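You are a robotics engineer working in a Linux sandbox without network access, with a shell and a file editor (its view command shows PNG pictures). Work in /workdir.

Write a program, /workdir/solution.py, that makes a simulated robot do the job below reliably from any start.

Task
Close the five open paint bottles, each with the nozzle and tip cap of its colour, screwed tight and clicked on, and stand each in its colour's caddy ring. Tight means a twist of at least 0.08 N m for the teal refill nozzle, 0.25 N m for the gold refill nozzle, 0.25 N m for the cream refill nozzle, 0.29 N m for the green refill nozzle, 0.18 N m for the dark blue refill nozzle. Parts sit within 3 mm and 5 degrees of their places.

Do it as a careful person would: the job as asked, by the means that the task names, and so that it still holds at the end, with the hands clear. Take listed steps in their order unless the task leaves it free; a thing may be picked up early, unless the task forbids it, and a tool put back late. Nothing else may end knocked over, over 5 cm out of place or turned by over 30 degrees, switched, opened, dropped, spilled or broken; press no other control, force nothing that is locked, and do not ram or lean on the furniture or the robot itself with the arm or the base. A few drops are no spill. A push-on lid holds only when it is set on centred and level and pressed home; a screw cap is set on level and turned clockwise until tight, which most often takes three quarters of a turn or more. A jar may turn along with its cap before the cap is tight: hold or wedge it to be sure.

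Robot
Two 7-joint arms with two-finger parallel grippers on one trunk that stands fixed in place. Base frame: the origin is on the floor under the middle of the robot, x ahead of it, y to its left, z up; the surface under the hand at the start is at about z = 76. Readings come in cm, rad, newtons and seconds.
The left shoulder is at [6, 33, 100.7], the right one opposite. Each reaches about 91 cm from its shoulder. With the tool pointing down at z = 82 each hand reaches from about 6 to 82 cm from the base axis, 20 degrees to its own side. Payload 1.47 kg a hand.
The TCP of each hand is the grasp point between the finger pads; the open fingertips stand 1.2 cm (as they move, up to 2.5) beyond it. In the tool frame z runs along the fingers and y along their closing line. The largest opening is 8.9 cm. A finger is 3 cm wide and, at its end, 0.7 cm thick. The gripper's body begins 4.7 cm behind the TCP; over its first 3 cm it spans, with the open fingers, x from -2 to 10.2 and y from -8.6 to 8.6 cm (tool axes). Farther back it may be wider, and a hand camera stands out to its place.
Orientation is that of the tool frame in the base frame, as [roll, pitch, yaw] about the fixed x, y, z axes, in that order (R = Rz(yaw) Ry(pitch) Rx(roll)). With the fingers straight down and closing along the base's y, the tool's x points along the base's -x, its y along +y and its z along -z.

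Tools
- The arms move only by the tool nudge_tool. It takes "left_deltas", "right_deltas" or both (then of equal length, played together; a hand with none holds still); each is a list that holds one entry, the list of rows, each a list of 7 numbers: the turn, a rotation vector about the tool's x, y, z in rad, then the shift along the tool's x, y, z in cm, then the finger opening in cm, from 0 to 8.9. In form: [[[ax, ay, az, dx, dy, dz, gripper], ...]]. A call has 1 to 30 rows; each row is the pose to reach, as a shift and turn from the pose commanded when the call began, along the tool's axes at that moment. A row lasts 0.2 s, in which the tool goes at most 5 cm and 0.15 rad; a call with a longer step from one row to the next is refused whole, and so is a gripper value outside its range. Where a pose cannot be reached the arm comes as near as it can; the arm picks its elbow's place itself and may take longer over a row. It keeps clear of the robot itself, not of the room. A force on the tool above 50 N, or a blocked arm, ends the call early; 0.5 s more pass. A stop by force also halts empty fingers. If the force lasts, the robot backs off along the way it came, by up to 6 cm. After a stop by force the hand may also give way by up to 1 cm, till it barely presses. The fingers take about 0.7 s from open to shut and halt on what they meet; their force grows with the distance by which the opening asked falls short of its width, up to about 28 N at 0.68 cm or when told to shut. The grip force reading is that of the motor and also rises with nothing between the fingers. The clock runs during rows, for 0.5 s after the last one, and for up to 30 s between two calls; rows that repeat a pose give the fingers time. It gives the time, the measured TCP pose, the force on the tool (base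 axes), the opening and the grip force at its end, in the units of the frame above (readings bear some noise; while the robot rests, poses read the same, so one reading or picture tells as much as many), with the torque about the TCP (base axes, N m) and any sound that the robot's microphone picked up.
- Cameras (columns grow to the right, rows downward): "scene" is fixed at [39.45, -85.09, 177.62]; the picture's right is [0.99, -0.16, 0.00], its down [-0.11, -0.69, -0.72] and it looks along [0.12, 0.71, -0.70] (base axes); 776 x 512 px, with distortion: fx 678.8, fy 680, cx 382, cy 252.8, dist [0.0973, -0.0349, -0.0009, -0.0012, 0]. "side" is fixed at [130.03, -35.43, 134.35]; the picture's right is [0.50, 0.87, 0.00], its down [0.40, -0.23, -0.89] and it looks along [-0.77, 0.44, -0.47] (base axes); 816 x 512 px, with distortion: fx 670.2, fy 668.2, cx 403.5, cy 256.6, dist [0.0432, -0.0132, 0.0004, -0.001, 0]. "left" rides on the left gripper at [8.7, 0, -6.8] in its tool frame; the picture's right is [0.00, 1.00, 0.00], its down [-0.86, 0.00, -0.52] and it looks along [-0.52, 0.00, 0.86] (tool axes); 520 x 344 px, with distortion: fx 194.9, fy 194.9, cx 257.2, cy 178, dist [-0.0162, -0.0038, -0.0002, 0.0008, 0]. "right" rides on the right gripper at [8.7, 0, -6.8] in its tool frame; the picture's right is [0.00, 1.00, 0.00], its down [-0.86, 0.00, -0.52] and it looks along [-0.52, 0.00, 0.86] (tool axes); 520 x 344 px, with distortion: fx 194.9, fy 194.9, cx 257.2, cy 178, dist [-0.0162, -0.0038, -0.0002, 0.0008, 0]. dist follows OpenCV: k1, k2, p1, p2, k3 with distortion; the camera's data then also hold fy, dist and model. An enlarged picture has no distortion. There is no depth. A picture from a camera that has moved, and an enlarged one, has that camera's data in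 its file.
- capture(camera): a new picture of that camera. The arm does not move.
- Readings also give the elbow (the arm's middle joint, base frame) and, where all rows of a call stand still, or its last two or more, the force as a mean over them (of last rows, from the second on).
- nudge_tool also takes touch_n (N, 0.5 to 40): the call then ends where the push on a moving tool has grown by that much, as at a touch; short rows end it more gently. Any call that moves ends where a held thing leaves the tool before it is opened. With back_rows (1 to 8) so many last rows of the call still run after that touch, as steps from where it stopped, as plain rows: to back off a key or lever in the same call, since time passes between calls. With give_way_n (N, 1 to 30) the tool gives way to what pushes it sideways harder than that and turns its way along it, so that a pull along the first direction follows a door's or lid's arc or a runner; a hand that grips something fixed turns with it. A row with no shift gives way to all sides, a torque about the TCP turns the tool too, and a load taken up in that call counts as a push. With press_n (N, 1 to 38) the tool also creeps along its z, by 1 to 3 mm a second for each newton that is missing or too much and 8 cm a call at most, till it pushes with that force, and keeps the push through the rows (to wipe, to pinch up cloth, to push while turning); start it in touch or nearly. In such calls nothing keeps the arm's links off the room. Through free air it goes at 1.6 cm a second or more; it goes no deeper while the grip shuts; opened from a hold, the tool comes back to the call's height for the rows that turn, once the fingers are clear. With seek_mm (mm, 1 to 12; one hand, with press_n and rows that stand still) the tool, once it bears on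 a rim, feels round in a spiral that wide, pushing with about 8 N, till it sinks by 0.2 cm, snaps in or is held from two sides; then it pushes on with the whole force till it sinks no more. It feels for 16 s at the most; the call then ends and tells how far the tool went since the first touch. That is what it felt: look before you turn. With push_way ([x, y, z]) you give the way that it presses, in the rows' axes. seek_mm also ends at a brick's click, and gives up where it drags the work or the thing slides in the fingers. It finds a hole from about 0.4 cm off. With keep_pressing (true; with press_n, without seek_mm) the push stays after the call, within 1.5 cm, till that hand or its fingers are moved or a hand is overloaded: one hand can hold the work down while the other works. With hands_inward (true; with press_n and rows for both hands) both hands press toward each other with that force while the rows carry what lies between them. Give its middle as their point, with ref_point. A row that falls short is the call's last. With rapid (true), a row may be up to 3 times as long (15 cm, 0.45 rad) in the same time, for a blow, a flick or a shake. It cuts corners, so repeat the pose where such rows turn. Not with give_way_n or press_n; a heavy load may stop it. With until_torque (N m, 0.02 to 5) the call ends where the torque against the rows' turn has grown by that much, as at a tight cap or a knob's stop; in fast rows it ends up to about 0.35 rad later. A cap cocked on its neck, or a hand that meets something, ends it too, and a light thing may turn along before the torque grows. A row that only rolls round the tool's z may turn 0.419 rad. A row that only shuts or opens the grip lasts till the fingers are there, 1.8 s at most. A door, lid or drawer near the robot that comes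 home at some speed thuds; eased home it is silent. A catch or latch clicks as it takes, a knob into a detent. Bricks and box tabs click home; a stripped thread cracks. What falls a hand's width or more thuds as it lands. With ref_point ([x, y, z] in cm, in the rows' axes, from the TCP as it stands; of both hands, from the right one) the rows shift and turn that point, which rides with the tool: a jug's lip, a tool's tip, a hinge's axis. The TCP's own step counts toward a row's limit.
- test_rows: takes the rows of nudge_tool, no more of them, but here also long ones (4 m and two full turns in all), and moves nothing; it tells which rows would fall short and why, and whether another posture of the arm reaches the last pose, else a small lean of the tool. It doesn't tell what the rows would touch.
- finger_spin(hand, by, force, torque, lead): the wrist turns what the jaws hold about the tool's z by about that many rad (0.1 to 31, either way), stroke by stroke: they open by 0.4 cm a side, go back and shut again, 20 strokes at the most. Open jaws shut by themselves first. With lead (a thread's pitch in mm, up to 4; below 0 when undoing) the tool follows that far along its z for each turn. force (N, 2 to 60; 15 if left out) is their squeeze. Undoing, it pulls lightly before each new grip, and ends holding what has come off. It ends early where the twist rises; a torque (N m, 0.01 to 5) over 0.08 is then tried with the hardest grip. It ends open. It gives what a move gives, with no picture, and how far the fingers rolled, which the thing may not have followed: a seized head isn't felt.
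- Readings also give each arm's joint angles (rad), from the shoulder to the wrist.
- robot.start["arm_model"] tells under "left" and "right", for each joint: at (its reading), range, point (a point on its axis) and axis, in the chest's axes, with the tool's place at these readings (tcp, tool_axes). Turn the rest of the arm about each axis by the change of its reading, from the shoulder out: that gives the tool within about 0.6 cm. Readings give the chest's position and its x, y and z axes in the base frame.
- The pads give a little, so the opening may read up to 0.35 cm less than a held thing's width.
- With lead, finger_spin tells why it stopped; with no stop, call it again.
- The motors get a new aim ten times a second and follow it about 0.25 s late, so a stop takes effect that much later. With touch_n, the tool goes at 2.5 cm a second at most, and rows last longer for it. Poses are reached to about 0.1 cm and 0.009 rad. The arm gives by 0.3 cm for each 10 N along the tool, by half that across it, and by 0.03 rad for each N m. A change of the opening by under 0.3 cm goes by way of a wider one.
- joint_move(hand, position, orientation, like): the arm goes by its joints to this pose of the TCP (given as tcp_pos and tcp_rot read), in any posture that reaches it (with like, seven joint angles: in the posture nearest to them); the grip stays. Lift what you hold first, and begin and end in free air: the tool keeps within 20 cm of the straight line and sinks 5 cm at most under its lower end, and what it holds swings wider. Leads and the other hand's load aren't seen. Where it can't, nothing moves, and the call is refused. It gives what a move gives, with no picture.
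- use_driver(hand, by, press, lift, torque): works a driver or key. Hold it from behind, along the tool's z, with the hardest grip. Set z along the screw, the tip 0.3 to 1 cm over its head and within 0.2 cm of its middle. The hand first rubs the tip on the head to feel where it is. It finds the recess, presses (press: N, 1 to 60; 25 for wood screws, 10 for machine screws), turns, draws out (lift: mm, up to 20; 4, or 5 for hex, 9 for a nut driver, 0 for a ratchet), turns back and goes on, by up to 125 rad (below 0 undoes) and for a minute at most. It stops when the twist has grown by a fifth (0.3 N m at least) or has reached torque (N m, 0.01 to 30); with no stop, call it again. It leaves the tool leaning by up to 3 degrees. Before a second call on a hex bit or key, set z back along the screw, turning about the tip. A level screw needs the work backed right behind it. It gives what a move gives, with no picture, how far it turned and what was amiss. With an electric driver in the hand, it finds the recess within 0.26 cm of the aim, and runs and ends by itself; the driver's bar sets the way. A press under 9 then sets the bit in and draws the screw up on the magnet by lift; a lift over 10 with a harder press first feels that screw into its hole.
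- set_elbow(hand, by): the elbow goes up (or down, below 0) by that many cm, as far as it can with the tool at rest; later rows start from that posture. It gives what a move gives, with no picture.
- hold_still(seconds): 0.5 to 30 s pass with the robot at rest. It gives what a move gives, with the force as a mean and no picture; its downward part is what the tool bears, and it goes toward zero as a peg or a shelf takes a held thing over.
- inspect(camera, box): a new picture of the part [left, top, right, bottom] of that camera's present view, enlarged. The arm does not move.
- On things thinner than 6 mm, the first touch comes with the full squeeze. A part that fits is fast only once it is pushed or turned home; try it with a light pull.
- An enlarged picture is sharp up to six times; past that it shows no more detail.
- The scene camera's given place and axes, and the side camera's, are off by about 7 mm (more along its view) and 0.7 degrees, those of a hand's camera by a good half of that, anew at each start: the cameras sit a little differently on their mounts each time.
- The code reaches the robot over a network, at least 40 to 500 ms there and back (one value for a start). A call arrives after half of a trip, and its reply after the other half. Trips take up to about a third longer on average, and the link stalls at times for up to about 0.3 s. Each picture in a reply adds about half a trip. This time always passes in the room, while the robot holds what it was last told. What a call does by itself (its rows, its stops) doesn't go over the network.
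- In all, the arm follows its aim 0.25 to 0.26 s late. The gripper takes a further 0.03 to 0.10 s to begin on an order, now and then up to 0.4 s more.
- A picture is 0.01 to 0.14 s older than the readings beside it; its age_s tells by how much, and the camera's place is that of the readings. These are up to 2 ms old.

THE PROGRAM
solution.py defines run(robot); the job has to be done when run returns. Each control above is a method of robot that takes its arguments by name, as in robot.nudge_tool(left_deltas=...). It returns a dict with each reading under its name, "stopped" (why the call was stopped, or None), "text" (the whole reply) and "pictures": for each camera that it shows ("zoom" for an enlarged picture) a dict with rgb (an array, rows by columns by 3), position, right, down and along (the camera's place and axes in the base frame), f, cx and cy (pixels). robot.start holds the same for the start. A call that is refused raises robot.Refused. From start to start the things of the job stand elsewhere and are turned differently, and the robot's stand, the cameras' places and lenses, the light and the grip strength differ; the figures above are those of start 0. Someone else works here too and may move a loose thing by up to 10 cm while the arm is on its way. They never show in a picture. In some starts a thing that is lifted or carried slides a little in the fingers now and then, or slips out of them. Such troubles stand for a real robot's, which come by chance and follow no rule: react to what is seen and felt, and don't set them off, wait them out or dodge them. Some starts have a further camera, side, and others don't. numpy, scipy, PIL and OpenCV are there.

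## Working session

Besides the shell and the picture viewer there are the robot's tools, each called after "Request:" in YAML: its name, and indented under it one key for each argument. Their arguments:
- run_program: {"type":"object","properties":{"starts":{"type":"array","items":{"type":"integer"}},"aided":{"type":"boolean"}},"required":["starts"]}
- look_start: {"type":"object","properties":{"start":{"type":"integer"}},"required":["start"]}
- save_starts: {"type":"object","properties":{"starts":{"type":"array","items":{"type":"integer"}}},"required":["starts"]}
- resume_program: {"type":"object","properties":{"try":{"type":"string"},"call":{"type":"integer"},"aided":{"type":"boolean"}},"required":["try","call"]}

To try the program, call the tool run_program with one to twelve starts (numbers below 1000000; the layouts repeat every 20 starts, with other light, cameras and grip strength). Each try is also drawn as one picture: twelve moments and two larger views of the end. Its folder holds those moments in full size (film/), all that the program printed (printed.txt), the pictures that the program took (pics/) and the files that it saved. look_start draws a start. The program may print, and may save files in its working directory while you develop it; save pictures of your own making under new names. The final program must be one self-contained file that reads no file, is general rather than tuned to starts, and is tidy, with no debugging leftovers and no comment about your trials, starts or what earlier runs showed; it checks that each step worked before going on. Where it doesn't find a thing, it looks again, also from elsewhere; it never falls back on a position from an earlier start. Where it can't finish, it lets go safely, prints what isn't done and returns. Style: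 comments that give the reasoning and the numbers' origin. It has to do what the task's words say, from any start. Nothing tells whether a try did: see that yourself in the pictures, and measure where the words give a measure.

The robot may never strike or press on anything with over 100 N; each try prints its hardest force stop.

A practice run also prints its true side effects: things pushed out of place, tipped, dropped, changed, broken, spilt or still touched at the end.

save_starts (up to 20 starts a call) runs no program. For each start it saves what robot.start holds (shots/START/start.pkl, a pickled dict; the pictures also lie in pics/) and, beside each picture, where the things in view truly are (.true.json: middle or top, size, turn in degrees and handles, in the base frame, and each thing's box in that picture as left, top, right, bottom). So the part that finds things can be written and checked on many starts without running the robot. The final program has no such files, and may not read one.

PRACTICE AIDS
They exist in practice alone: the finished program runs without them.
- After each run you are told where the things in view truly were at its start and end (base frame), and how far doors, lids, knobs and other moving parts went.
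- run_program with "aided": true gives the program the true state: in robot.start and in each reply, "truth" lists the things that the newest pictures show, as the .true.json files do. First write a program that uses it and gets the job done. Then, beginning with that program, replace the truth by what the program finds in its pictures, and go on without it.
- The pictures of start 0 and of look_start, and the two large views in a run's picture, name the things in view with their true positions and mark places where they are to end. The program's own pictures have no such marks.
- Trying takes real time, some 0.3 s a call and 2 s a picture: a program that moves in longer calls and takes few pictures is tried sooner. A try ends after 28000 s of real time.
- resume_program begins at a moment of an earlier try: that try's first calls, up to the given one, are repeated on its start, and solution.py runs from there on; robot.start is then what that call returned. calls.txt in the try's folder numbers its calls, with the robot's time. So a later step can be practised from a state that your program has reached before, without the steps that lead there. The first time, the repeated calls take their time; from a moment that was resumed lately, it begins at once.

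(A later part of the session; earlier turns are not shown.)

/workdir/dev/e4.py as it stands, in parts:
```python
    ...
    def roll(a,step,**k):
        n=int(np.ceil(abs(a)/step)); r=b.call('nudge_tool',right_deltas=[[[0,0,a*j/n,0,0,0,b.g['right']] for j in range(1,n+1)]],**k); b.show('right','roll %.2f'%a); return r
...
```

```bash
cd /workdir; cat runs/007_start11/log.txt | sed 's/right t//; s/refill //; s/, / /g' | cut -c1-190 | uniq -s 0 | grep -v "tip cap' .61.9 -11.0 77.9" | tail -n +14
```

```text
       ['teal nozzle' [44.4 3.3 91.5] -7.0 2 [89.4 93.7]]
touch  35.3 [44.33 3.36 91.04] [-3.138 -0.002 3.117] F [0.2 0.2 -0.9] T [-0.08 0.02 0.01] gap 2.43 27.8 q7 -2.382 stopped in row 13 (right hand): the force on the tool changed by as mu []
       ['teal bottle' [44.4 3.4 82.9] 4.0 0 [76.8 89.0]]
       ['teal nozzle' [44.4 3.3 90.5] -7.0 0 [88.3 92.6]]
roll 5.00  40.6 [44.34 3.34 90.8] [-3.136 0.002 -1.882] F [-0.3 -1.8 4.2] T [-0.11 0.02 0.03] gap 2.43 27.9 q7 2.519  []
       ['teal bottle' [44.4 3.4 82.9] 4.0 0 [76.8 89.0]]
       ['teal nozzle' [44.4 3.4 90.2] 66.0 0 [88.1 92.3]]
grip  42.6 [44.32 3.32 90.79] [-3.136 0.002 -1.885] F [0.7 -0.2 0.6] T [-0.02 -0.02 -0.01] gap 3.55 0.1 q7 2.522  []
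roll -5.00  46.1 [44.27 3.46 90.58] [3.14 0.003 3.126] F [0.5 0.2 0.7] T [-0.04 -0.03 0.01] gap 3.55 0.2 q7 -2.347  []
grip  47.3 [44.3 3.41 90.59] [-3.142 0.003 3.123] F [0.5 -0.9 1.1] T [-0.02 0.02 0.04] gap 2.46 28.1 q7 -2.344  []
roll 5.00  51.8 [44.37 3.34 90.42] [-3.14 -0.005 -1.03] F [0.8 -0.6 1.1] T [-0.05 0.03 -0.08] gap 2.46 28.2 q7 1.731 stopped in row 18 (right hand): the torque grew by the amount asked; t []
       ['teal bottle' [44.4 3.4 82.9] 4.0 0 [76.8 89.0]]
       ['teal nozzle' [44.3 3.4 90.0] -172.0 0 [87.9 92.1]]
grip  53.4 [44.36 3.33 90.41] [-3.14 -0.005 -1.024] F [-0.1 -0.2 -0.9] T [0.0 0.0 -0.02] gap 3.54 0.2 q7 1.726  []
roll -2.00  55.2 [44.41 3.29 90.49] [3.131 -0.003 0.981] F [0.8 -0.2 0.9] T [0.01 0.0 0.01] gap 3.54 0.0 q7 -0.218  []
grip  56.6 [44.36 3.31 90.47] [3.134 -0.003 0.977] F [-1.1 1.3 -0.6] T [0.05 0.06 0.05] gap 2.47 28.0 q7 -0.218  []
roll 0.10  57.8 [44.32 3.36 90.46] [3.135 -0.004 0.879] F [-1.2 1.0 0.2] T [0.01 -0.01 0.1] gap 2.47 27.9 q7 -0.122  []
roll 0.10  59.0 [44.33 3.35 90.45] [3.137 -0.003 0.784] F [-1.0 0.6 0.4] T [-0.02 0.0 0.13] gap 2.47 27.4 q7 -0.028  []
roll 0.10  60.2 [44.33 3.35 90.44] [3.138 -0.004 0.686] F [-1.2 0.4 1.6] T [-0.04 0.01 0.39] gap 2.47 27.6 q7 0.066  []
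roll 0.10  61.4 [44.34 3.39 90.45] [3.14 -0.002 0.588] F [-2.9 -0.1 2.0] T [-0.04 0.06 0.33] gap 2.47 27.4 q7 0.161  []
roll 0.10  62.6 [44.38 3.41 90.46] [3.138 -0.004 0.489] F [0.3 0.0 1.0] T [-0.05 -0.02 0.42] gap 2.43 28.1 q7 0.26  []
roll 0.10  63.8 [44.33 3.35 90.43] [3.14 -0.004 0.395] F [0.9 1.0 1.4] T [-0.02 0.01 0.69] gap 2.43 27.5 q7 0.351  []
roll 0.10  65.0 [44.32 3.35 90.43] [3.14 -0.002 0.296] F [-1.6 0.9 1.2] T [0.01 -0.02 0.54] gap 2.5 27.8 q7 0.447  []
roll 0.10  66.3 [44.36 3.38 90.43] [3.138 -0.002 0.19] F [-1.3 0.4 -0.5] T [0.01 0.04 0.46] gap 2.5 27.7 q7 0.552  []
roll 0.10  67.5 [44.41 3.38 90.44] [3.14 0.0 0.089] F [0.0 0.4 0.1] T [0.02 -0.02 0.38] gap 2.5 28.1 q7 0.649  []
roll 0.10  68.7 [44.33 3.37 90.42] [3.141 0.0 -0.012] F [-1.2 1.9 0.3] T [-0.03 0.03 0.39] gap 2.44 27.2 q7 0.733  []
roll 0.10  69.9 [44.33 3.39 90.42] [3.14 -0.002 -0.108] F [-0.7 1.3 0.2] T [0.05 0.06 0.36] gap 2.46 27.8 q7 0.829  []
roll 0.10  71.2 [44.35 3.38 90.42] [3.14 -0.002 -0.208] F [-1.0 1.7 -0.5] T [0.0 0.02 0.55] gap 2.46 27.9 q7 0.925  []
roll 0.10  72.4 [44.41 3.36 90.44] [3.14 -0.007 -0.309] F [0.2 0.7 0.6] T [0.03 0.02 0.57] gap 2.46 27.9 q7 1.028  []
roll 0.10  73.6 [44.34 3.39 90.43] [3.14 -0.007 -0.407] F [-0.3 -0.7 0.3] T [0.0 -0.01 0.52] gap 2.46 28.1 q7 1.126  []
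still  75.4 [44.33 3.4 90.43] [3.14 -0.005 -0.408] F [-0.8 1.2 0.4] T [-0.09 0.2 0.33] gap 2.46 28.1 q7 1.126  []
       ['teal bottle' [44.4 3.4 82.9] 3.0 0 [76.8 89.0]]
       ['teal nozzle' [44.4 3.4 90.0] 172.0 0 [87.9 92.1]]
grip  77.1 [44.36 3.35 90.43] [3.14 -0.004 -0.422] F [0.1 0.0 0.3] T [0.0 0.0 0.01] gap 3.99 0.1 q7 1.138  []
       ['teal bottle' [44.4 3.4 82.9] 4.0 0 [76.8 89.0]]
       ['teal nozzle' [44.3 3.4 90.0] 173.0 0 [87.9 92.1]]
jm  83.1 [61.95 -11.01 98.78] [3.14 -0.004 -0.637] F [0.4 0.2 -0.5] T [0.0 0.0 -0.01] gap 3.99 0.0 q7 0.922  []
mv 0 [-0.05 -0.04  0.01]
grip  87.1 [61.81 -11.04 79.78] [-3.14 0.004 -0.644] F [-0.1 -0.9 -1.4] T [0.01 0.01 -0.01] gap 1.22 28.1 q7 0.862  []
       ['teal bottle' [44.4 3.4 82.9] 4.0 0 [76.8 89.0]]
       ['teal nozzle' [44.3 3.4 90.0] 173.0 0 [87.9 92.1]]
       ['teal tip cap' [44.6 3.4 95.8] -10.0 1 [94.7 97.0]]
mv 3 [0.02 0.01 0.03]
touch  102.2 [44.22 3.35 93.57] [-3.136 -0.003 -0.646] F [0.5 0.3 0.8] T [0.02 0.03 -0.02] gap 1.22 28.2 q7 1.374 stopped in row 15 (right hand): the force on the tool changed by as mu []
       ['teal bottle' [44.3 3.4 82.9] 4.0 0 [76.8 89.0]]
       ['teal nozzle' [44.3 3.4 90.0] 173.0 0 [87.9 92.1]]
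       ['teal tip cap' [44.3 3.3 91.7] -11.0 1 [90.6 92.8]]
push  103.8 [44.24 3.36 93.56] [-3.136 -0.005 -0.646] F [-0.5 0.2 2.3] T [0.03 -0.03 0.01] gap 1.22 27.5 q7 1.374  []
push  105.1 [44.25 3.38 93.54] [-3.135 -0.005 -0.646] F [0.4 0.3 5.9] T [-0.01 0.01 0.0] gap 1.22 28.0 q7 1.374  []
push  106.3 [44.27 3.34 93.53] [-3.133 -0.003 -0.644] F [-0.7 1.1 6.5] T [0.05 0.04 0.03] gap 1.22 28.0 q7 1.37  []
push  107.5 [44.28 3.39 93.51] [-3.131 -0.005 -0.646] F [0.7 -0.2 8.7] T [0.01 0.02 -0.01] gap 1.22 27.9 q7 1.372  []
push  108.7 [44.31 3.44 93.45] [-3.131 -0.004 -0.644] F [-0.8 0.6 9.4] T [-0.01 0.08 -0.01] gap 1.22 28.1 q7 1.37  ['heard: snap']
push  109.9 [44.31 3.47 93.45] [-3.131 -0.004 -0.646] F [-1.1 -0.1 12.0] T [-0.03 0.08 0.0] gap 1.22 27.6 q7 1.372  []
push  111.2 [44.35 3.49 93.44] [-3.131 -0.002 -0.644] F [-3.0 -1.2 13.7] T [-0.06 0.12 -0.02] gap 1.22 27.7 q7 1.368  []
push  112.4 [44.36 3.46 93.43] [-3.129 -0.002 -0.644] F [-2.5 -1.3 16.6] T [-0.04 0.13 0.0] gap 1.22 28.4 q7 1.367  []
push  113.6 [44.36 3.49 93.43] [-3.129 -0.002 -0.644] F [-2.2 -1.7 18.9] T [-0.1 0.16 -0.02] gap 1.22 27.9 q7 1.368  []
push  114.8 [44.39 3.51 93.45] [-3.129 -0.003 -0.644] F [-2.7 -3.5 19.4] T [-0.15 0.19 0.03] gap 1.22 28.2 q7 1.368  []
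       ['teal bottle' [44.4 3.4 82.9] 4.0 0 [76.8 89.0]]
       ['teal nozzle' [44.5 3.5 90.0] 173.0 0 [87.9 92.1]]
       ['teal tip cap' [44.4 3.5 91.6] -11.0 1 [90.5 92.7]]
pull  117.2 [44.39 3.47 93.44] [-3.127 -0.002 -0.644] F [-2.1 -1.0 18.2] T [-0.11 0.15 0.0] gap 1.22 27.5 q7 1.367  []
pull  118.5 [44.38 3.49 93.45] [-3.129 -0.002 -0.644] F [-1.6 -1.6 16.0] T [-0.05 0.12 0.0] gap 1.22 28.1 q7 1.368  []
pull  119.7 [44.35 3.47 93.45] [-3.131 -0.002 -0.644] F [-1.0 -0.8 11.6] T [-0.06 0.06 -0.02] gap 1.22 28.3 q7 1.368  []
pull  120.8 [44.33 3.42 93.44] [-3.131 -0.002 -0.642] F [-0.6 0.0 8.9] T [0.05 -0.03 0.05] gap 1.22 28.0 q7 1.367  []
pull  122.1 [44.31 3.43 93.44] [-3.133 -0.002 -0.644] F [-0.4 1.1 6.1] T [0.0 0.03 0.01] gap 1.22 27.7 q7 1.368  []
pull  123.2 [44.29 3.42 93.45] [-3.134 -0.002 -0.644] F [0.2 0.9 3.0] T [0.04 -0.04 0.04] gap 1.22 27.6 q7 1.368  []
pull  124.5 [44.25 3.36 93.46] [-3.136 0.0 -0.644] F [0.9 2.7 0.6] T [0.1 0.0 0.0] gap 1.22 28.5 q7 1.367  []
pull  125.7 [44.25 3.35 93.55] [-3.136 -0.002 -0.644] F [0.8 1.6 -2.3] T [0.11 -0.07 -0.01] gap 1.22 28.1 q7 1.368  []
grip  126.9 [44.29 3.36 93.68] [-3.136 -0.002 -0.644] F [-0.2 0.3 -0.3] T [0.01 0.01 -0.01] gap 4.01 0.1 q7 1.368  []
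mv 0 [-0.02 -0.03  0.03]
grip  130.0 [44.26 3.37 90.49] [3.142 0.0 -0.644] F [0.4 1.0 0.1] T [0.04 -0.01 -0.01] gap 2.43 27.9 q7 1.361  []
       ['teal bottle' [44.3 3.3 82.9] 4.0 0 [76.8 89.0]]
       ['teal nozzle' [44.3 3.3 90.0] 173.0 0 [87.9 92.1]]
       ['teal tip cap' [44.3 3.3 91.6] -11.0 0 [90.5 92.7]]
grip left t 131.7 [43.61 3.28 81.78] [-3.133 0.962 -2.961] F [-0.6 0.6 -0.3] T [0.0 -0.04 -0.02] gap 7.05 0.0 q7 -0.613  []
mv 2 [ 0.04 -0.01  0.04]
       ['teal bottle' [69.3 -14.3 88.0] 4.0 0 [81.9 94.1]]
       ['teal nozzle' [69.3 -14.3 95.1] 173.0 0 [93.0 97.2]]
       ['teal tip cap' [69.3 -14.3 96.7] -10.0 0 [95.6 97.8]]
touch  146.2 [69.28 -14.26 91.73] [3.131 -0.007 -0.642] F [0.3 -2.1 0.8] T [-0.2 0.0 0.01] gap 2.43 27.5 q7 0.845 stopped in row 15 (right hand): the force on the tool changed by as mu []
       ['teal bottle' [69.3 -14.4 84.1] 4.0 1 [78.0 90.2]]
       ['teal nozzle' [69.3 -14.3 91.2] 173.0 1 [89.1 93.3]]
       ['teal tip cap' [69.3 -14.3 92.8] -10.0 1 [91.7 93.9]]
grip  147.9 [69.28 -14.13 91.69] [3.14 0.0 -0.642] F [0.2 0.4 0.7] T [0.0 0.0 -0.02] gap 3.99 0.1 q7 0.841  []
       ['teal bottle' [69.3 -14.5 84.1] 4.0 0 [78.0 90.2]]
       ['teal nozzle' [69.3 -14.5 91.2] 173.0 0 [89.1 93.3]]
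       ['teal tip cap' [69.3 -14.5 92.8] -10.0 0 [91.7 93.9]]
```

```bash
cd /workdir
cat runs/007_start10/log.txt | sed 's/right t//; s/refill //; s/, / /g' | cut -c1-170 | grep -E "roll|still|nozzle|snap" | sed -n 3,26p
```

```text
       ['green nozzle' [46.5 4.6 94.8] -61.0 2 [92.6 97.0]]
       ['green nozzle' [46.3 4.5 91.5] -61.0 2 [89.4 93.7]]
       ['green nozzle' [46.3 4.5 90.5] -61.0 0 [88.4 92.6]]
roll 5.00  40.8 [46.27 4.52 90.74] [-3.142 0.0 -1.9] F [-1.9 -1.0 5.2] T [-0.03 -0.02 -0.01] gap 2.5 27.7 q7 2.499  []
       ['green nozzle' [46.3 4.5 90.2] 12.0 0 [88.1 92.3]]
roll -5.00  45.8 [46.21 4.6 90.55] [3.136 0.003 3.107] F [-0.3 0.3 0.6] T [-0.02 -0.01 -0.01] gap 3.61 0.0 q7 -2.316  []
roll 5.00  51.1 [46.29 4.51 90.31] [3.14 -0.004 -0.923] F [0.0 -0.2 1.2] T [0.0 0.0 -0.18] gap 2.46 28.2 q7 1.602 stopped in row 18 (right hand): the torque grew by the a
       ['green nozzle' [46.2 4.6 90.0] 141.0 0 [87.9 92.1]]
roll -2.00  54.2 [46.25 4.52 90.23] [3.14 0.005 1.082] F [-0.2 -0.7 -0.8] T [-0.02 -0.02 0.03] gap 3.59 0.1 q7 -0.323  []
roll 0.10  56.5 [46.25 4.49 90.31] [3.14 0.005 0.991] F [0.3 -0.3 1.1] T [0.0 0.05 0.24] gap 2.44 28.2 q7 -0.236  []
roll 0.10  58.4 [46.33 4.53 90.31] [3.142 0.007 0.888] F [-0.8 0.0 -0.4] T [-0.04 0.02 0.3] gap 2.44 28.6 q7 -0.14  []
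roll 0.10  59.4 [46.31 4.5 90.33] [3.141 0.007 0.798] F [-0.8 -0.5 -1.1] T [0.01 0.03 0.49] gap 2.44 27.8 q7 -0.052  []
roll 0.10  60.5 [46.32 4.53 90.29] [-3.142 0.007 0.695] F [-1.3 -1.2 -0.2] T [-0.02 0.1 0.56] gap 2.44 27.9 q7 0.047  []
roll 0.10  61.6 [46.35 4.54 90.31] [-3.142 0.003 0.6] F [-0.3 0.0 -0.1] T [0.06 0.03 0.56] gap 2.48 27.3 q7 0.138  []
roll 0.10  62.7 [46.31 4.53 90.31] [3.141 0.005 0.498] F [-0.2 0.9 -0.6] T [-0.01 0.02 0.49] gap 2.48 27.3 q7 0.239  []
roll 0.10  63.7 [46.33 4.51 90.32] [-3.141 0.002 0.391] F [-0.3 1.5 -0.7] T [0.01 0.05 0.43] gap 2.48 27.7 q7 0.342  []
still  65.4 [46.32 4.51 90.32] [-3.14 0.002 0.388] F [0.7 1.1 -0.1] T [0.06 0.18 0.24] gap 2.48 28.0 q7 0.344  []
       ['green nozzle' [46.3 4.5 90.0] 118.0 0 [87.9 92.1]]
       ['green nozzle' [46.3 4.6 90.0] 119.0 0 [87.9 92.1]]
       ['green nozzle' [46.3 4.6 90.0] 119.0 0 [87.9 92.1]]
       ['green nozzle' [46.3 4.6 90.0] 119.0 0 [87.9 92.1]]
push  99.5 [46.37 4.59 93.43] [-3.138 -0.005 -0.644] F [-0.6 -1.4 9.1] T [-0.03 0.05 -0.02] gap 1.23 28.3 q7 1.41  ['heard: snap']
       ['green nozzle' [46.5 4.7 90.0] 119.0 1 [87.9 92.1]]
       ['green nozzle' [46.3 4.6 90.0] 119.0 0 [87.9 92.1]]
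```

```bash
cd /workdir; ls dev v runs; cat dev/common.py dev/kin0.py
```

```text
dev:
common.py
e2.py
e3.py
e4.py
exp_base.py
kin0.py
ortho.py
tile.py

runs:
002_start0
003_start0
004_start10
005_start10
005_start30
005_start50
006_start0
006_start10
006_start11
006_start5
006_start6
007_start10
007_start11

v:
a.png
b.png
scene0.png
scene12.png
scene16.png
scene4.png
scene8.png
import pickle, json, glob, os, numpy as np, cv2
from PIL import Image
def load(s):
    st=pickle.load(open(f'/workdir/shots/{s}/start.pkl','rb'))
    tr={}
    for f in glob.glob(f'/workdir/shots/{s}/pics/*.true.json'):
        for t in json.load(open(f))['things']: tr[t['name']]=t
    return st,tr
import numpy as np
from scipy.spatial.transform import Rotation as Rot
def skew(a): return np.array([[0,-a[2],a[1]],[a[2],0,-a[0]],[-a[1],a[0],0]])
class Kin:
    def __init__(s,start,h):
        m=start['arm_model'][h]; C=np.array(start['chest axes']).T; c=np.array(start['chest position'])
        s.at=np.array(m['at']); s.lim=np.array(m['range']); s.pt=np.array(m['point'])@C.T+c; s.ax=np.array(m['axis'])@C.T
        s.ax/=np.linalg.norm(s.ax,axis=1)[:,None]
        s.tcp=C@m['tcp']+c; s.R=C@np.array(m['tool_axes']).T; s.K=[skew(a) for a in s.ax]
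    def fk(s,q):
        R=np.eye(3); t=np.zeros(3); P=[];A=[]
        for i in range(7):
            P.append(R@s.pt[i]+t); A.append(R@s.ax[i])
            a=q[i]-s.at[i]; Ri=np.eye(3)+np.sin(a)*s.K[i]+(1-np.cos(a))*s.K[i]@s.K[i]
            t=t+R@(s.pt[i]-Ri@s.pt[i]); R=R@Ri
        return R@s.tcp+t,R@s.R,np.array(P),np.array(A)
    def ik(s,p,R,q,it=80):
        q=np.array(q,float)
        for _ in range(it):
            t,Rc,P,A=s.fk(q)
            e=np.r_[(p-t)/30,Rot.from_matrix(R@Rc.T).as_rotvec()]
            if np.linalg.norm(e)<1e-4: return q
            J=np.r_[np.cross(A,t-P).T/30,A.T]
            d=J.T@np.linalg.solve(J@J.T+1e-3*np.eye(6),e); d*=min(1,.4/np.abs(d).max())
            q=np.clip(q+d,s.lim[:,0]+.05,s.lim[:,1]-.05)
        return None
def side(yaw,el):
    z=np.array([np.cos(yaw)*np.cos(el),np.sin(yaw)*np.cos(el),-np.sin(el)]); x=np.array([np.cos(yaw)*np.sin(el),np.sin(yaw)*np.sin(el),np.cos(el)])
    return np.c_[x,np.cross(z,x),z]
def under(yaw,el):
    R=side(yaw,el); return R*[-1,-1,1]
```

```bash
cd /workdir; cat dev/exp_base.py dev/e4.py dev/ortho.py dev/tile.py
```

```text
import numpy as np, pickle, time
from scipy.spatial.transform import Rotation as Rot
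def rv(v): return Rot.from_rotvec(v).as_matrix()
def Rz(a): return rv([0,0,a])
LOG=open('log.txt','w')
D=np.diag([-1.,1,-1])
def proj(p,X):
    d=np.array(X)-p['position']; z=d@p['along']
    return p['cx']+p['f']*(d@p['right'])/z, p['cy']+p['f']*(d@p['down'])/z
class B:
    def __init__(s,robot):
        s.robot=robot; s.r=robot.start; s.g={h:s.r[h+'_finger_gap'] for h in('left','right')}; s.log=[]; s.maxcalls=260; s.quiet=True; s.pics=[]
        s.cam={c:p for c,p in s.r['pictures'].items()}
    def pose(s,h): return np.array(s.r[h+'_tcp_pos'],float), Rot.from_euler('xyz',s.r[h+'_tcp_rot']).as_matrix()
    def call(s,name,**k):
        if len(s.log)>s.maxcalls: raise RuntimeError('too many calls')
        r=getattr(s.robot,name)(**k)
        if 'out of reach' in r['text']: print([l for l in r['text'].split('\n') if 'out of reach' in l]); raise RuntimeError('reach')
        if 'left_tcp_pos' in r: s.r=r
        s.log.append((name,k,{a:b for a,b in r.items() if a!='pictures'}))
        return r
    def show(s,h,tag=''):
        r=s.r; print(tag,h,'t',r['t'],r[h+'_tcp_pos'],r[h+'_tcp_rot'],'F',r[h+'_contact_force'],'T',r[h+'_torque'],'gap',r[h+'_finger_gap'],r[h+'_grasp_force'],'q7',r[h+'_joint angles'][6],(r['stopped'] or '')[:70],[l for l in r['text'].split('\n') if not l.startswith(('left','right','chest','t:','stopped'))],file=LOG)
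    def rows(s,h,P,R,g,step=4,ang=.14):
        p,R0=s.pose(h)
        d=R0.T@(np.array(P)-p); w=Rot.from_matrix(R0.T@R).as_rotvec()
        n=int(max(np.linalg.norm(d)/step,np.linalg.norm(w)/ang))+1
        return [list(map(float,[*(w*i/n),*(d*i/n),g])) for i in range(1,n+1)]
    def move(s,h,P,R=None,g=None,step=4,hold=0,**k):
        if g is not None: s.g[h]=min(g,8.9)
        if R is None: R=s.pose(h)[1]
        rows=s.rows(h,P,R,s.g[h],step)
        if len(rows)>30:
            s.call('nudge_tool',**{h+'_deltas':[rows[:30]]},**k); return s.move(h,P,R,g,step,hold,**k)
        rows=(rows+[rows[-1]]*hold)[:30]
        r=s.call('nudge_tool',**{h+'_deltas':[rows]},**k)
        p,R1=s.pose(h); s.err=p-P
        if not s.quiet: s.show(h,'err %s %.4f'%(np.round(p-P,2),np.linalg.norm(Rot.from_matrix(R1.T@R).as_rotvec())))
        return r
    def jm(s,h,P,R,like):
        q=Kin(s.robot.start,h).ik(np.array(P,float),R,like)
        r=s.call('joint_move',hand=h,position=list(map(float,P)),orientation=list(Rot.from_matrix(R).as_euler('xyz')),like=list(q)); s.show(h,'jm'); return r
    def grip(s,h,g):
        s.g[h]=g; r=s.call('nudge_tool',**{h+'_deltas':[[[0,0,0,0,0,0,g]]]}); s.show(h,'grip'); return r
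    def shot(s,cam,X=None,w=60,tag=''):
        if X is None: r=s.call('capture',camera=cam); p=r['pictures'][cam]; s.cam[cam]=p
        else:
            p=s.cam[cam]
            if cam in('left','right'):
                t,R=s.pose(cam); p=dict(p,position=t+R@[8.7,0,-6.8],right=R[:,1],down=R@[-.8557,0,-.5174],along=R@[-.5174,0,.8557])
            u,v=proj(p,X); H,W=p['rgb'].shape[:2]; hh=w*H/W
            u=np.clip(u,w,W-w); v=np.clip(v,hh,H-hh)
            r=s.call('inspect',camera=cam,box=[int(u-w),int(v-hh),int(u+w),int(v+hh)]); p=r['pictures']['zoom']
        s.pics.append(dict(p,cam=cam,tag=tag,left=s.pose('left'),right_pose=s.pose('right'),gap={h:s.r[h+'_finger_gap'] for h in s.g},truth=r.get('truth')))
        return p
    def save(s):
        LOG.flush(); pickle.dump((s.log,s.pics),open('log.pkl','wb'))
def P_(*a): print(*a,file=LOG)
def servo_test(b):
    rng=np.random.default_rng(0); Rr=Rz(2.5)@D
    b.jm('right',[50,-15,100],Rr,[.7,.1,-.4,1.8,0,1.2,.3])
    for mode in range(4):
      for k in range(4):
        P=np.array([50,-10,97])+rng.uniform(-5,5,3)*[1,1,.5]; b.move('right',P,Rr); out=[np.round(b.err,2)]
        for i in range(4):
            p,R=b.pose('right'); gain=[1,.6,1,.8][mode]; n=[1,1,4,3][mode]
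            d=R.T@(P-p)*gain; w=Rot.from_matrix(R.T@Rr).as_rotvec()*gain*(mode!=3)
            b.call('nudge_tool',right_deltas=[[[*map(float,w*j/n),*map(float,d*j/n),8.9] for j in range(1,n+1)]]); out.append(np.round(b.pose('right')[0]-P,2))
        P_(mode,*out)
def profile_views(b,T):
    h='right'
    def look(X,yaw,el,dist,like,w,tag):
        R=under(np.radians(yaw),np.radians(el+31.16)); a=R@[-.5174,0,.8557]
        P=np.array(X)-a*dist-R@[8.7,0,-6.8]
        b.jm(h,P+[0,0,8],R,like); b.move(h,P,R); b.shot(h,X,w,tag); b.shot(h,tag=tag+'wide'); b.move(h,P+[0,0,8],R)
    b.jm('left',[30,45,115],Rz(1.)@D,[0,-.3,.3,2,0,1.4,-1.5])
    lk=[.3,.4,.6,2.3,1.7,1.,.6]
    look([56.1,-18,78.9],-35,15,20,lk,44,'nozzle')
    look([53.9,-13.6,77.9],-10,15,22,lk,44,'cap')
    look([56,22.1,87],35,15,22,lk,44,'neck')
    look([56,22.1,83],35,15,27,lk,75,'bottle')
    look([72.5,4,80],10,25,24,lk,50,'ring')
    look([80,-10,82],-10,10,35,lk,150,'board')
def run(robot):
    b=B(robot); t0=time.time()
    T={t['name']:t for t in robot.start['truth']}
    cx=T['bottle caddy']['centre'][0]
    col={678:'green',701:'teal',673:'dark blue',694:'prof',622:'servo'}[round(cx*10)]
    def tr(cam=None):
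        r=b.call('capture',camera=cam or 'right')
        for t in r['truth']:
            T[t['name']]=t
            if t['name'].startswith(col): P_('      ',[v for k,v in t.items() if k not in('box','size')])
    def mv(h,P,R=None,tol=.05,**k):
        b.move(h,P,R,**k)
        for i in range(4):
            if np.abs(b.err).max()<tol: break
            p,R0=b.pose(h); d=-R0.T@b.err*.8; w=Rot.from_matrix(R0.T@R).as_rotvec()*.8
            b.call('nudge_tool',**{h+'_deltas':[[[*map(float,w*j/2),*map(float,d*j/2),b.g[h]] for j in (1,2)]]}); b.err=b.pose(h)[0]-P
        P_('mv',i,np.round(b.err,2))
    def roll(a,step,**k):
        n=int(np.ceil(abs(a)/step)); r=b.call('nudge_tool',right_deltas=[[[0,0,a*j/n,0,0,0,b.g['right']] for j in range(1,n+1)]],**k); b.show('right','roll %.2f'%a); return r
    try:
        if col=='servo': return servo_test(b)
        if col=='prof': return profile_views(b,T)
        c=np.array(T[col+' refill bottle']['centre']); foot=c-[0,0,6.1]
        n=np.array(T[col+' refill nozzle']['centre']); nf=n-[0,0,2.1]
        Rr=Rz(-1.2)@D
        b.jm('right',nf+[0,0,22],Rr,[.7,.1,-.4,1.8,0,1.2,-1.5])
        R=under(np.radians(10),np.radians(35)); P=foot+[0,0,4.4]-R[:,2]*1.0
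        pre=P-R[:,2]*7
        b.jm('left',pre+[0,0,10],R,[.3,.4,.6,2.3,-1.7,1.,-.6])
        b.move('left',pre,R,g=7); mv('left',P,R); b.grip('left',0)
        b.move('right',nf+[0,0,12],Rr,g=4); mv('right',nf+[0,0,2.8],Rr); b.grip('right',0)
        b.move('right',nf+[0,0,18.5],Rr); tr()
        p,_=b.pose('right'); off=p-np.array(T[col+' refill nozzle']['centre']); off[2]=0
        foot=np.array(T[col+' refill bottle']['centre'])-[0,0,6.1]
        b.move('right',foot+[0,0,18.5],Rr); Rr=Rz(np.pi-.3+[0,0,0][0]-.0)@D if 0 else Rr
        q7=b.r['right_joint angles'][6]; roll(-2.4-q7,.3); Rr=b.pose('right')[1]; Rr=Rz(np.arctan2(-Rr[1,0],-Rr[0,0]))@D
        tr(); p,_=b.pose('right'); off=p-np.array(T[col+' refill nozzle']['centre']); off[2]=0
        mv('right',foot+off+[0,0,12.2+2.8+.3],Rr); tr()
        r=b.move('right',foot+off+[0,0,13.6],Rr,step=.1,touch_n=3); b.show('right','touch'); tr()
        for s_ in range(3):
            r=roll(5.0,.25,press_n=4,until_torque=.06); tr()
            if r['stopped']: break
            b.grip('right',3.6); roll(-5.0,.4); b.grip('right',0)
        if b.r['right_joint angles'][6]>1.: b.grip('right',3.6); roll(-2.0,.4); b.grip('right',0)
        for i in range(14 if col!='green' else 7):
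            roll(.1,.05)
        b.call('hold_still',seconds=1); b.show('right','still'); tr()
        b.grip('right',4); b.move('right',foot+[0,0,22],None); tr()
        # cap
        n=np.array(T[col+' tip cap']['centre']); nf=n-[0,0,1.1]
        Rr=Rz(2.5)@D
        b.move('right',nf+[0,0,24],None); b.jm('right',nf+[0,0,22],Rr,[.7,.1,-.4,1.8,0,1.2,1.])
        b.move('right',nf+[0,0,10],Rr,g=3); mv('right',nf+[0,0,3.0],Rr); b.grip('right',0)
        b.move('right',nf+[0,0,21],Rr); b.shot('right',b.pose('right')[0]+[0,0,-1.5],55,'heldz'); b.move('right',foot+[0,0,21],Rr); tr()
        p,_=b.pose('right'); off=p-np.array(T[col+' tip cap']['centre']); off[2]=0
        foot=np.array(T[col+' refill nozzle']['centre'])*[1,1,0]+[0,0,76.8]
        mv('right',foot+off+[0,0,15.3+3+.3],Rr); b.shot('right',foot+[0,0,15],55,'caphover')
        r=b.move('right',foot+off+[0,0,15.5],Rr,step=.15,touch_n=2); b.show('right','touch'); tr()
        for i in range(10):
            r=b.call('nudge_tool',right_deltas=[[[0,0,0,0,0,.075,0],[0,0,0,0,0,.15,0]]]); b.show('right','push')
            if b.r['right_contact_force'][2]>32: break
        tr(); b.shot('right',foot+[0,0,15],55,'cappressed')
        for i in range(8):
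            r=b.call('nudge_tool',right_deltas=[[[0,0,0,0,0,-.1,0],[0,0,0,0,0,-.2,0]]]); b.show('right','pull')
            if b.r['right_contact_force'][2]<-2: break
        b.grip('right',4); mv('right',foot+[0,0,11.1+2.6],Rr); b.shot('right',foot+[0,0,14],60,'collar'); b.grip('right',0); tr()
        b.grip('left',7); b.move('left',pre,R); b.move('left',pre+[-3,15,20],R)
        cd=T['bottle caddy']; a=np.radians(cd['yaw']); k={'teal':-2,'green':1,'dark blue':2}[col]
        ring=np.array(cd['centre'])+np.array([np.cos(a),np.sin(a),0])*k*5.85; ring[2]=77.6
        b.move('right',foot+[0,0,13.7+6],Rr); mv('right',ring+[0,0,13.7+4.2],Rr); tr(); b.shot('right',ring+[0,0,4],60,'ringhover')
        r=b.move('right',ring+[0,0,13.],Rr,step=.3,touch_n=4); b.show('right','touch'); tr()
        b.grip('right',4); b.move('right',ring+[0,0,24],Rr); tr(); b.shot('right',ring+[0,0,8],120,'end')
    except Exception as e: print(repr(e))
    finally:
        print('real',time.time()-t0); b.save()
import numpy as np, cv2, pickle
from PIL import Image, ImageDraw
def proj(p,X):
    d=np.asarray(X)-p['position']; z=d@p['along']
    return np.stack([p['cx']+p['f']*(d@p['right'])/z, p['cy']+p['f']*(d@p['down'])/z],-1)
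def ortho(p,O,U,V,ur,vr,s=25,grid=1,gam=.6):
    u=np.arange(ur[0],ur[1],1/s); v=np.arange(vr[0],vr[1],1/s)
    X=O+u[None,:,None]*U+v[:,None,None]*V
    m=proj(p,X).astype(np.float32)
    im=cv2.remap(p['rgb'],m[...,0],m[...,1],cv2.INTER_LINEAR)
    im=(255*(im/255.)**gam).astype(np.uint8)
    I=Image.fromarray(im); d=ImageDraw.Draw(I,'RGBA')
    for a in np.arange(np.ceil(ur[0]/grid)*grid,ur[1],grid):
        x=(a-ur[0])*s; d.line([x,0,x,I.height],fill=(255,0,0,150 if round(a/grid)%5==0 else 50)); 
        if round(a/grid)%2==0: d.text((x+1,1),'%g'%a,fill=(255,255,0))
    for a in np.arange(np.ceil(vr[0]/grid)*grid,vr[1],grid):
        y=(a-vr[0])*s; d.line([0,y,I.width,y],fill=(255,0,0,150 if round(a/grid)%5==0 else 50)); 
        if round(a/grid)%2==0: d.text((1,y+1),'%g'%a,fill=(255,255,0))
    return np.array(I)
import sys, numpy as np
from PIL import Image, ImageDraw
def tile(files,out,cols=2,w=None,label=True):
    ims=[Image.open(f).convert('RGB') if isinstance(f,str) else Image.fromarray(f) for f in files]
    if w: ims=[i.resize((w,int(i.height*w/i.width)),Image.LANCZOS) for i in ims]
    W=max(i.width for i in ims); H=max(i.height for i in ims)
    o=Image.new('RGB',(W*cols,H*((len(ims)+cols-1)//cols)))
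    for k,i in enumerate(ims):
        o.paste(i,(k%cols*W,k//cols*H))
        if label and isinstance(files[k],str): ImageDraw.Draw(o).text((k%cols*W+3,k//cols*H+3),files[k].split('/')[-1],fill=(255,0,0))
    o.save(out)
if __name__=='__main__':
    tile(sys.argv[4:],sys.argv[1],int(sys.argv[2]),int(sys.argv[3]) or None)
```

```bash
cd /workdir; ls shots/0 shots/0/pics; cat shots/0/pics/*scene.true.json | head -c 2500; python dev/tile.py v/a.png 2 776 shots/0/pics/000_scene.png shots/0/pics/000_side.png shots/0/pics/000_left.png shots/0/pics/000_right.png
```

```text
shots/0:
pics
start.pkl

shots/0/pics:
000_left.json
000_left.png
000_left.true.json
000_right.json
000_right.png
000_right.true.json
000_scene.json
000_scene.png
000_scene.true.json
000_side.json
000_side.png
000_side.true.json
{"time_s": 0.0, "things": [{"name": "bottle caddy", "centre": [69.4, 15.6, 79.0], "size": [31.0, 7.6, 4.4], "yaw": 105.0, "tilt": 0, "foot_top_z": [76.8, 81.2], "box": [388, 192, 487, 304]}, {"name": "teal refill bottle", "centre": [56.0, 22.1, 82.9], "size": [4.4, 4.4, 12.2], "yaw": -92.0, "tilt": 0, "foot_top_z": [76.8, 89.0], "box": [357, 189, 378, 242]}, {"name": "gold refill bottle", "centre": [64.5, 53.0, 82.9], "size": [4.4, 4.4, 12.2], "yaw": -89.0, "tilt": 0, "foot_top_z": [76.8, 89.0], "box": [372, 105, 391, 154]}, {"name": "cream refill bottle", "centre": [72.3, 37.0, 82.9], "size": [4.4, 4.4, 12.2], "yaw": 41.0, "tilt": 0, "foot_top_z": [76.8, 89.0], "box": [416, 141, 437, 191]}, {"name": "green refill bottle", "centre": [44.6, 27.9, 82.9], "size": [4.4, 4.4, 12.2], "yaw": 81.0, "tilt": 0, "foot_top_z": [76.8, 89.0], "box": [300, 178, 323, 229]}, {"name": "dark blue refill bottle", "centre": [43.5, 38.3, 82.9], "size": [4.4, 4.4, 12.2], "yaw": -29.0, "tilt": 0, "foot_top_z":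 [76.8, 89.0], "box": [291, 149, 312, 200]}, {"name": "teal refill nozzle", "centre": [42.0, 0.9, 78.9], "size": [2.5, 2.5, 4.2], "yaw": -135.0, "tilt": 0, "foot_top_z": [76.8, 81.0], "box": [306, 302, 320, 322]}, {"name": "teal tip cap", "centre": [46.2, -27.2, 77.1], "size": [1.3, 1.3, 2.2], "yaw": 78.0, "tilt": 0, "foot_top_z": [76.0, 78.2], "box": [352, 436, 360, 449]}, {"name": "gold refill nozzle", "centre": [65.9, -17.1, 78.9], "size": [2.5, 2.5, 4.2], "yaw": -105.0, "tilt": 0, "foot_top_z": [76.8, 81.0], "box": [450, 361, 464, 381]}, {"name": "gold tip cap", "centre": [53.9, -13.6, 77.9], "size": [1.3, 1.3, 2.2], "yaw": 42.0, "tilt": 0, "foot_top_z": [76.8, 79.0], "box": [384, 360, 391, 372]}, {"name": "cream refill nozzle", "centre": [72.1, -13.1, 78.9], "size": [2.5, 2.5, 4.2], "yaw": -113.0, "tilt": 0, "foot_top_z": [76.8, 81.0], "box": [477, 338, 492, 359]}, {"name": "cream tip cap", "centre": [42.8, -24.3, 77.1], "size": [1.3, 1.3, 2.2], "yaw": 93.0, "tilt": 0, "foot_top_z": [76.0, 78.2], "box": [329, 424, 338, 437]}, {"name": "green refill nozzle", "centre": [56.1, -18.0, 78.9], "size": [2.5, 2.5, 4.2], "yaw": -137.0, "tilt": 0, "foot_top_z": [76.8, 81.0], "box": [396, 373, 412, 393]}, {"name": "green tip cap", "centre": [48.1, 21.7, 77.9], "size": [1.3, 1.3, 2.2], "yaw": -177.0, "tilt": 0, "foot_top_z": [76.8, 79.0], "box": [329, 232, 335, 243]}, {"name": "dark blue refill nozzle", "centre": [58.7, 13.7, 78.9], "size": [2.5, 2.5, 4.2], "yaw": 145.0, "tilt": 0,
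```

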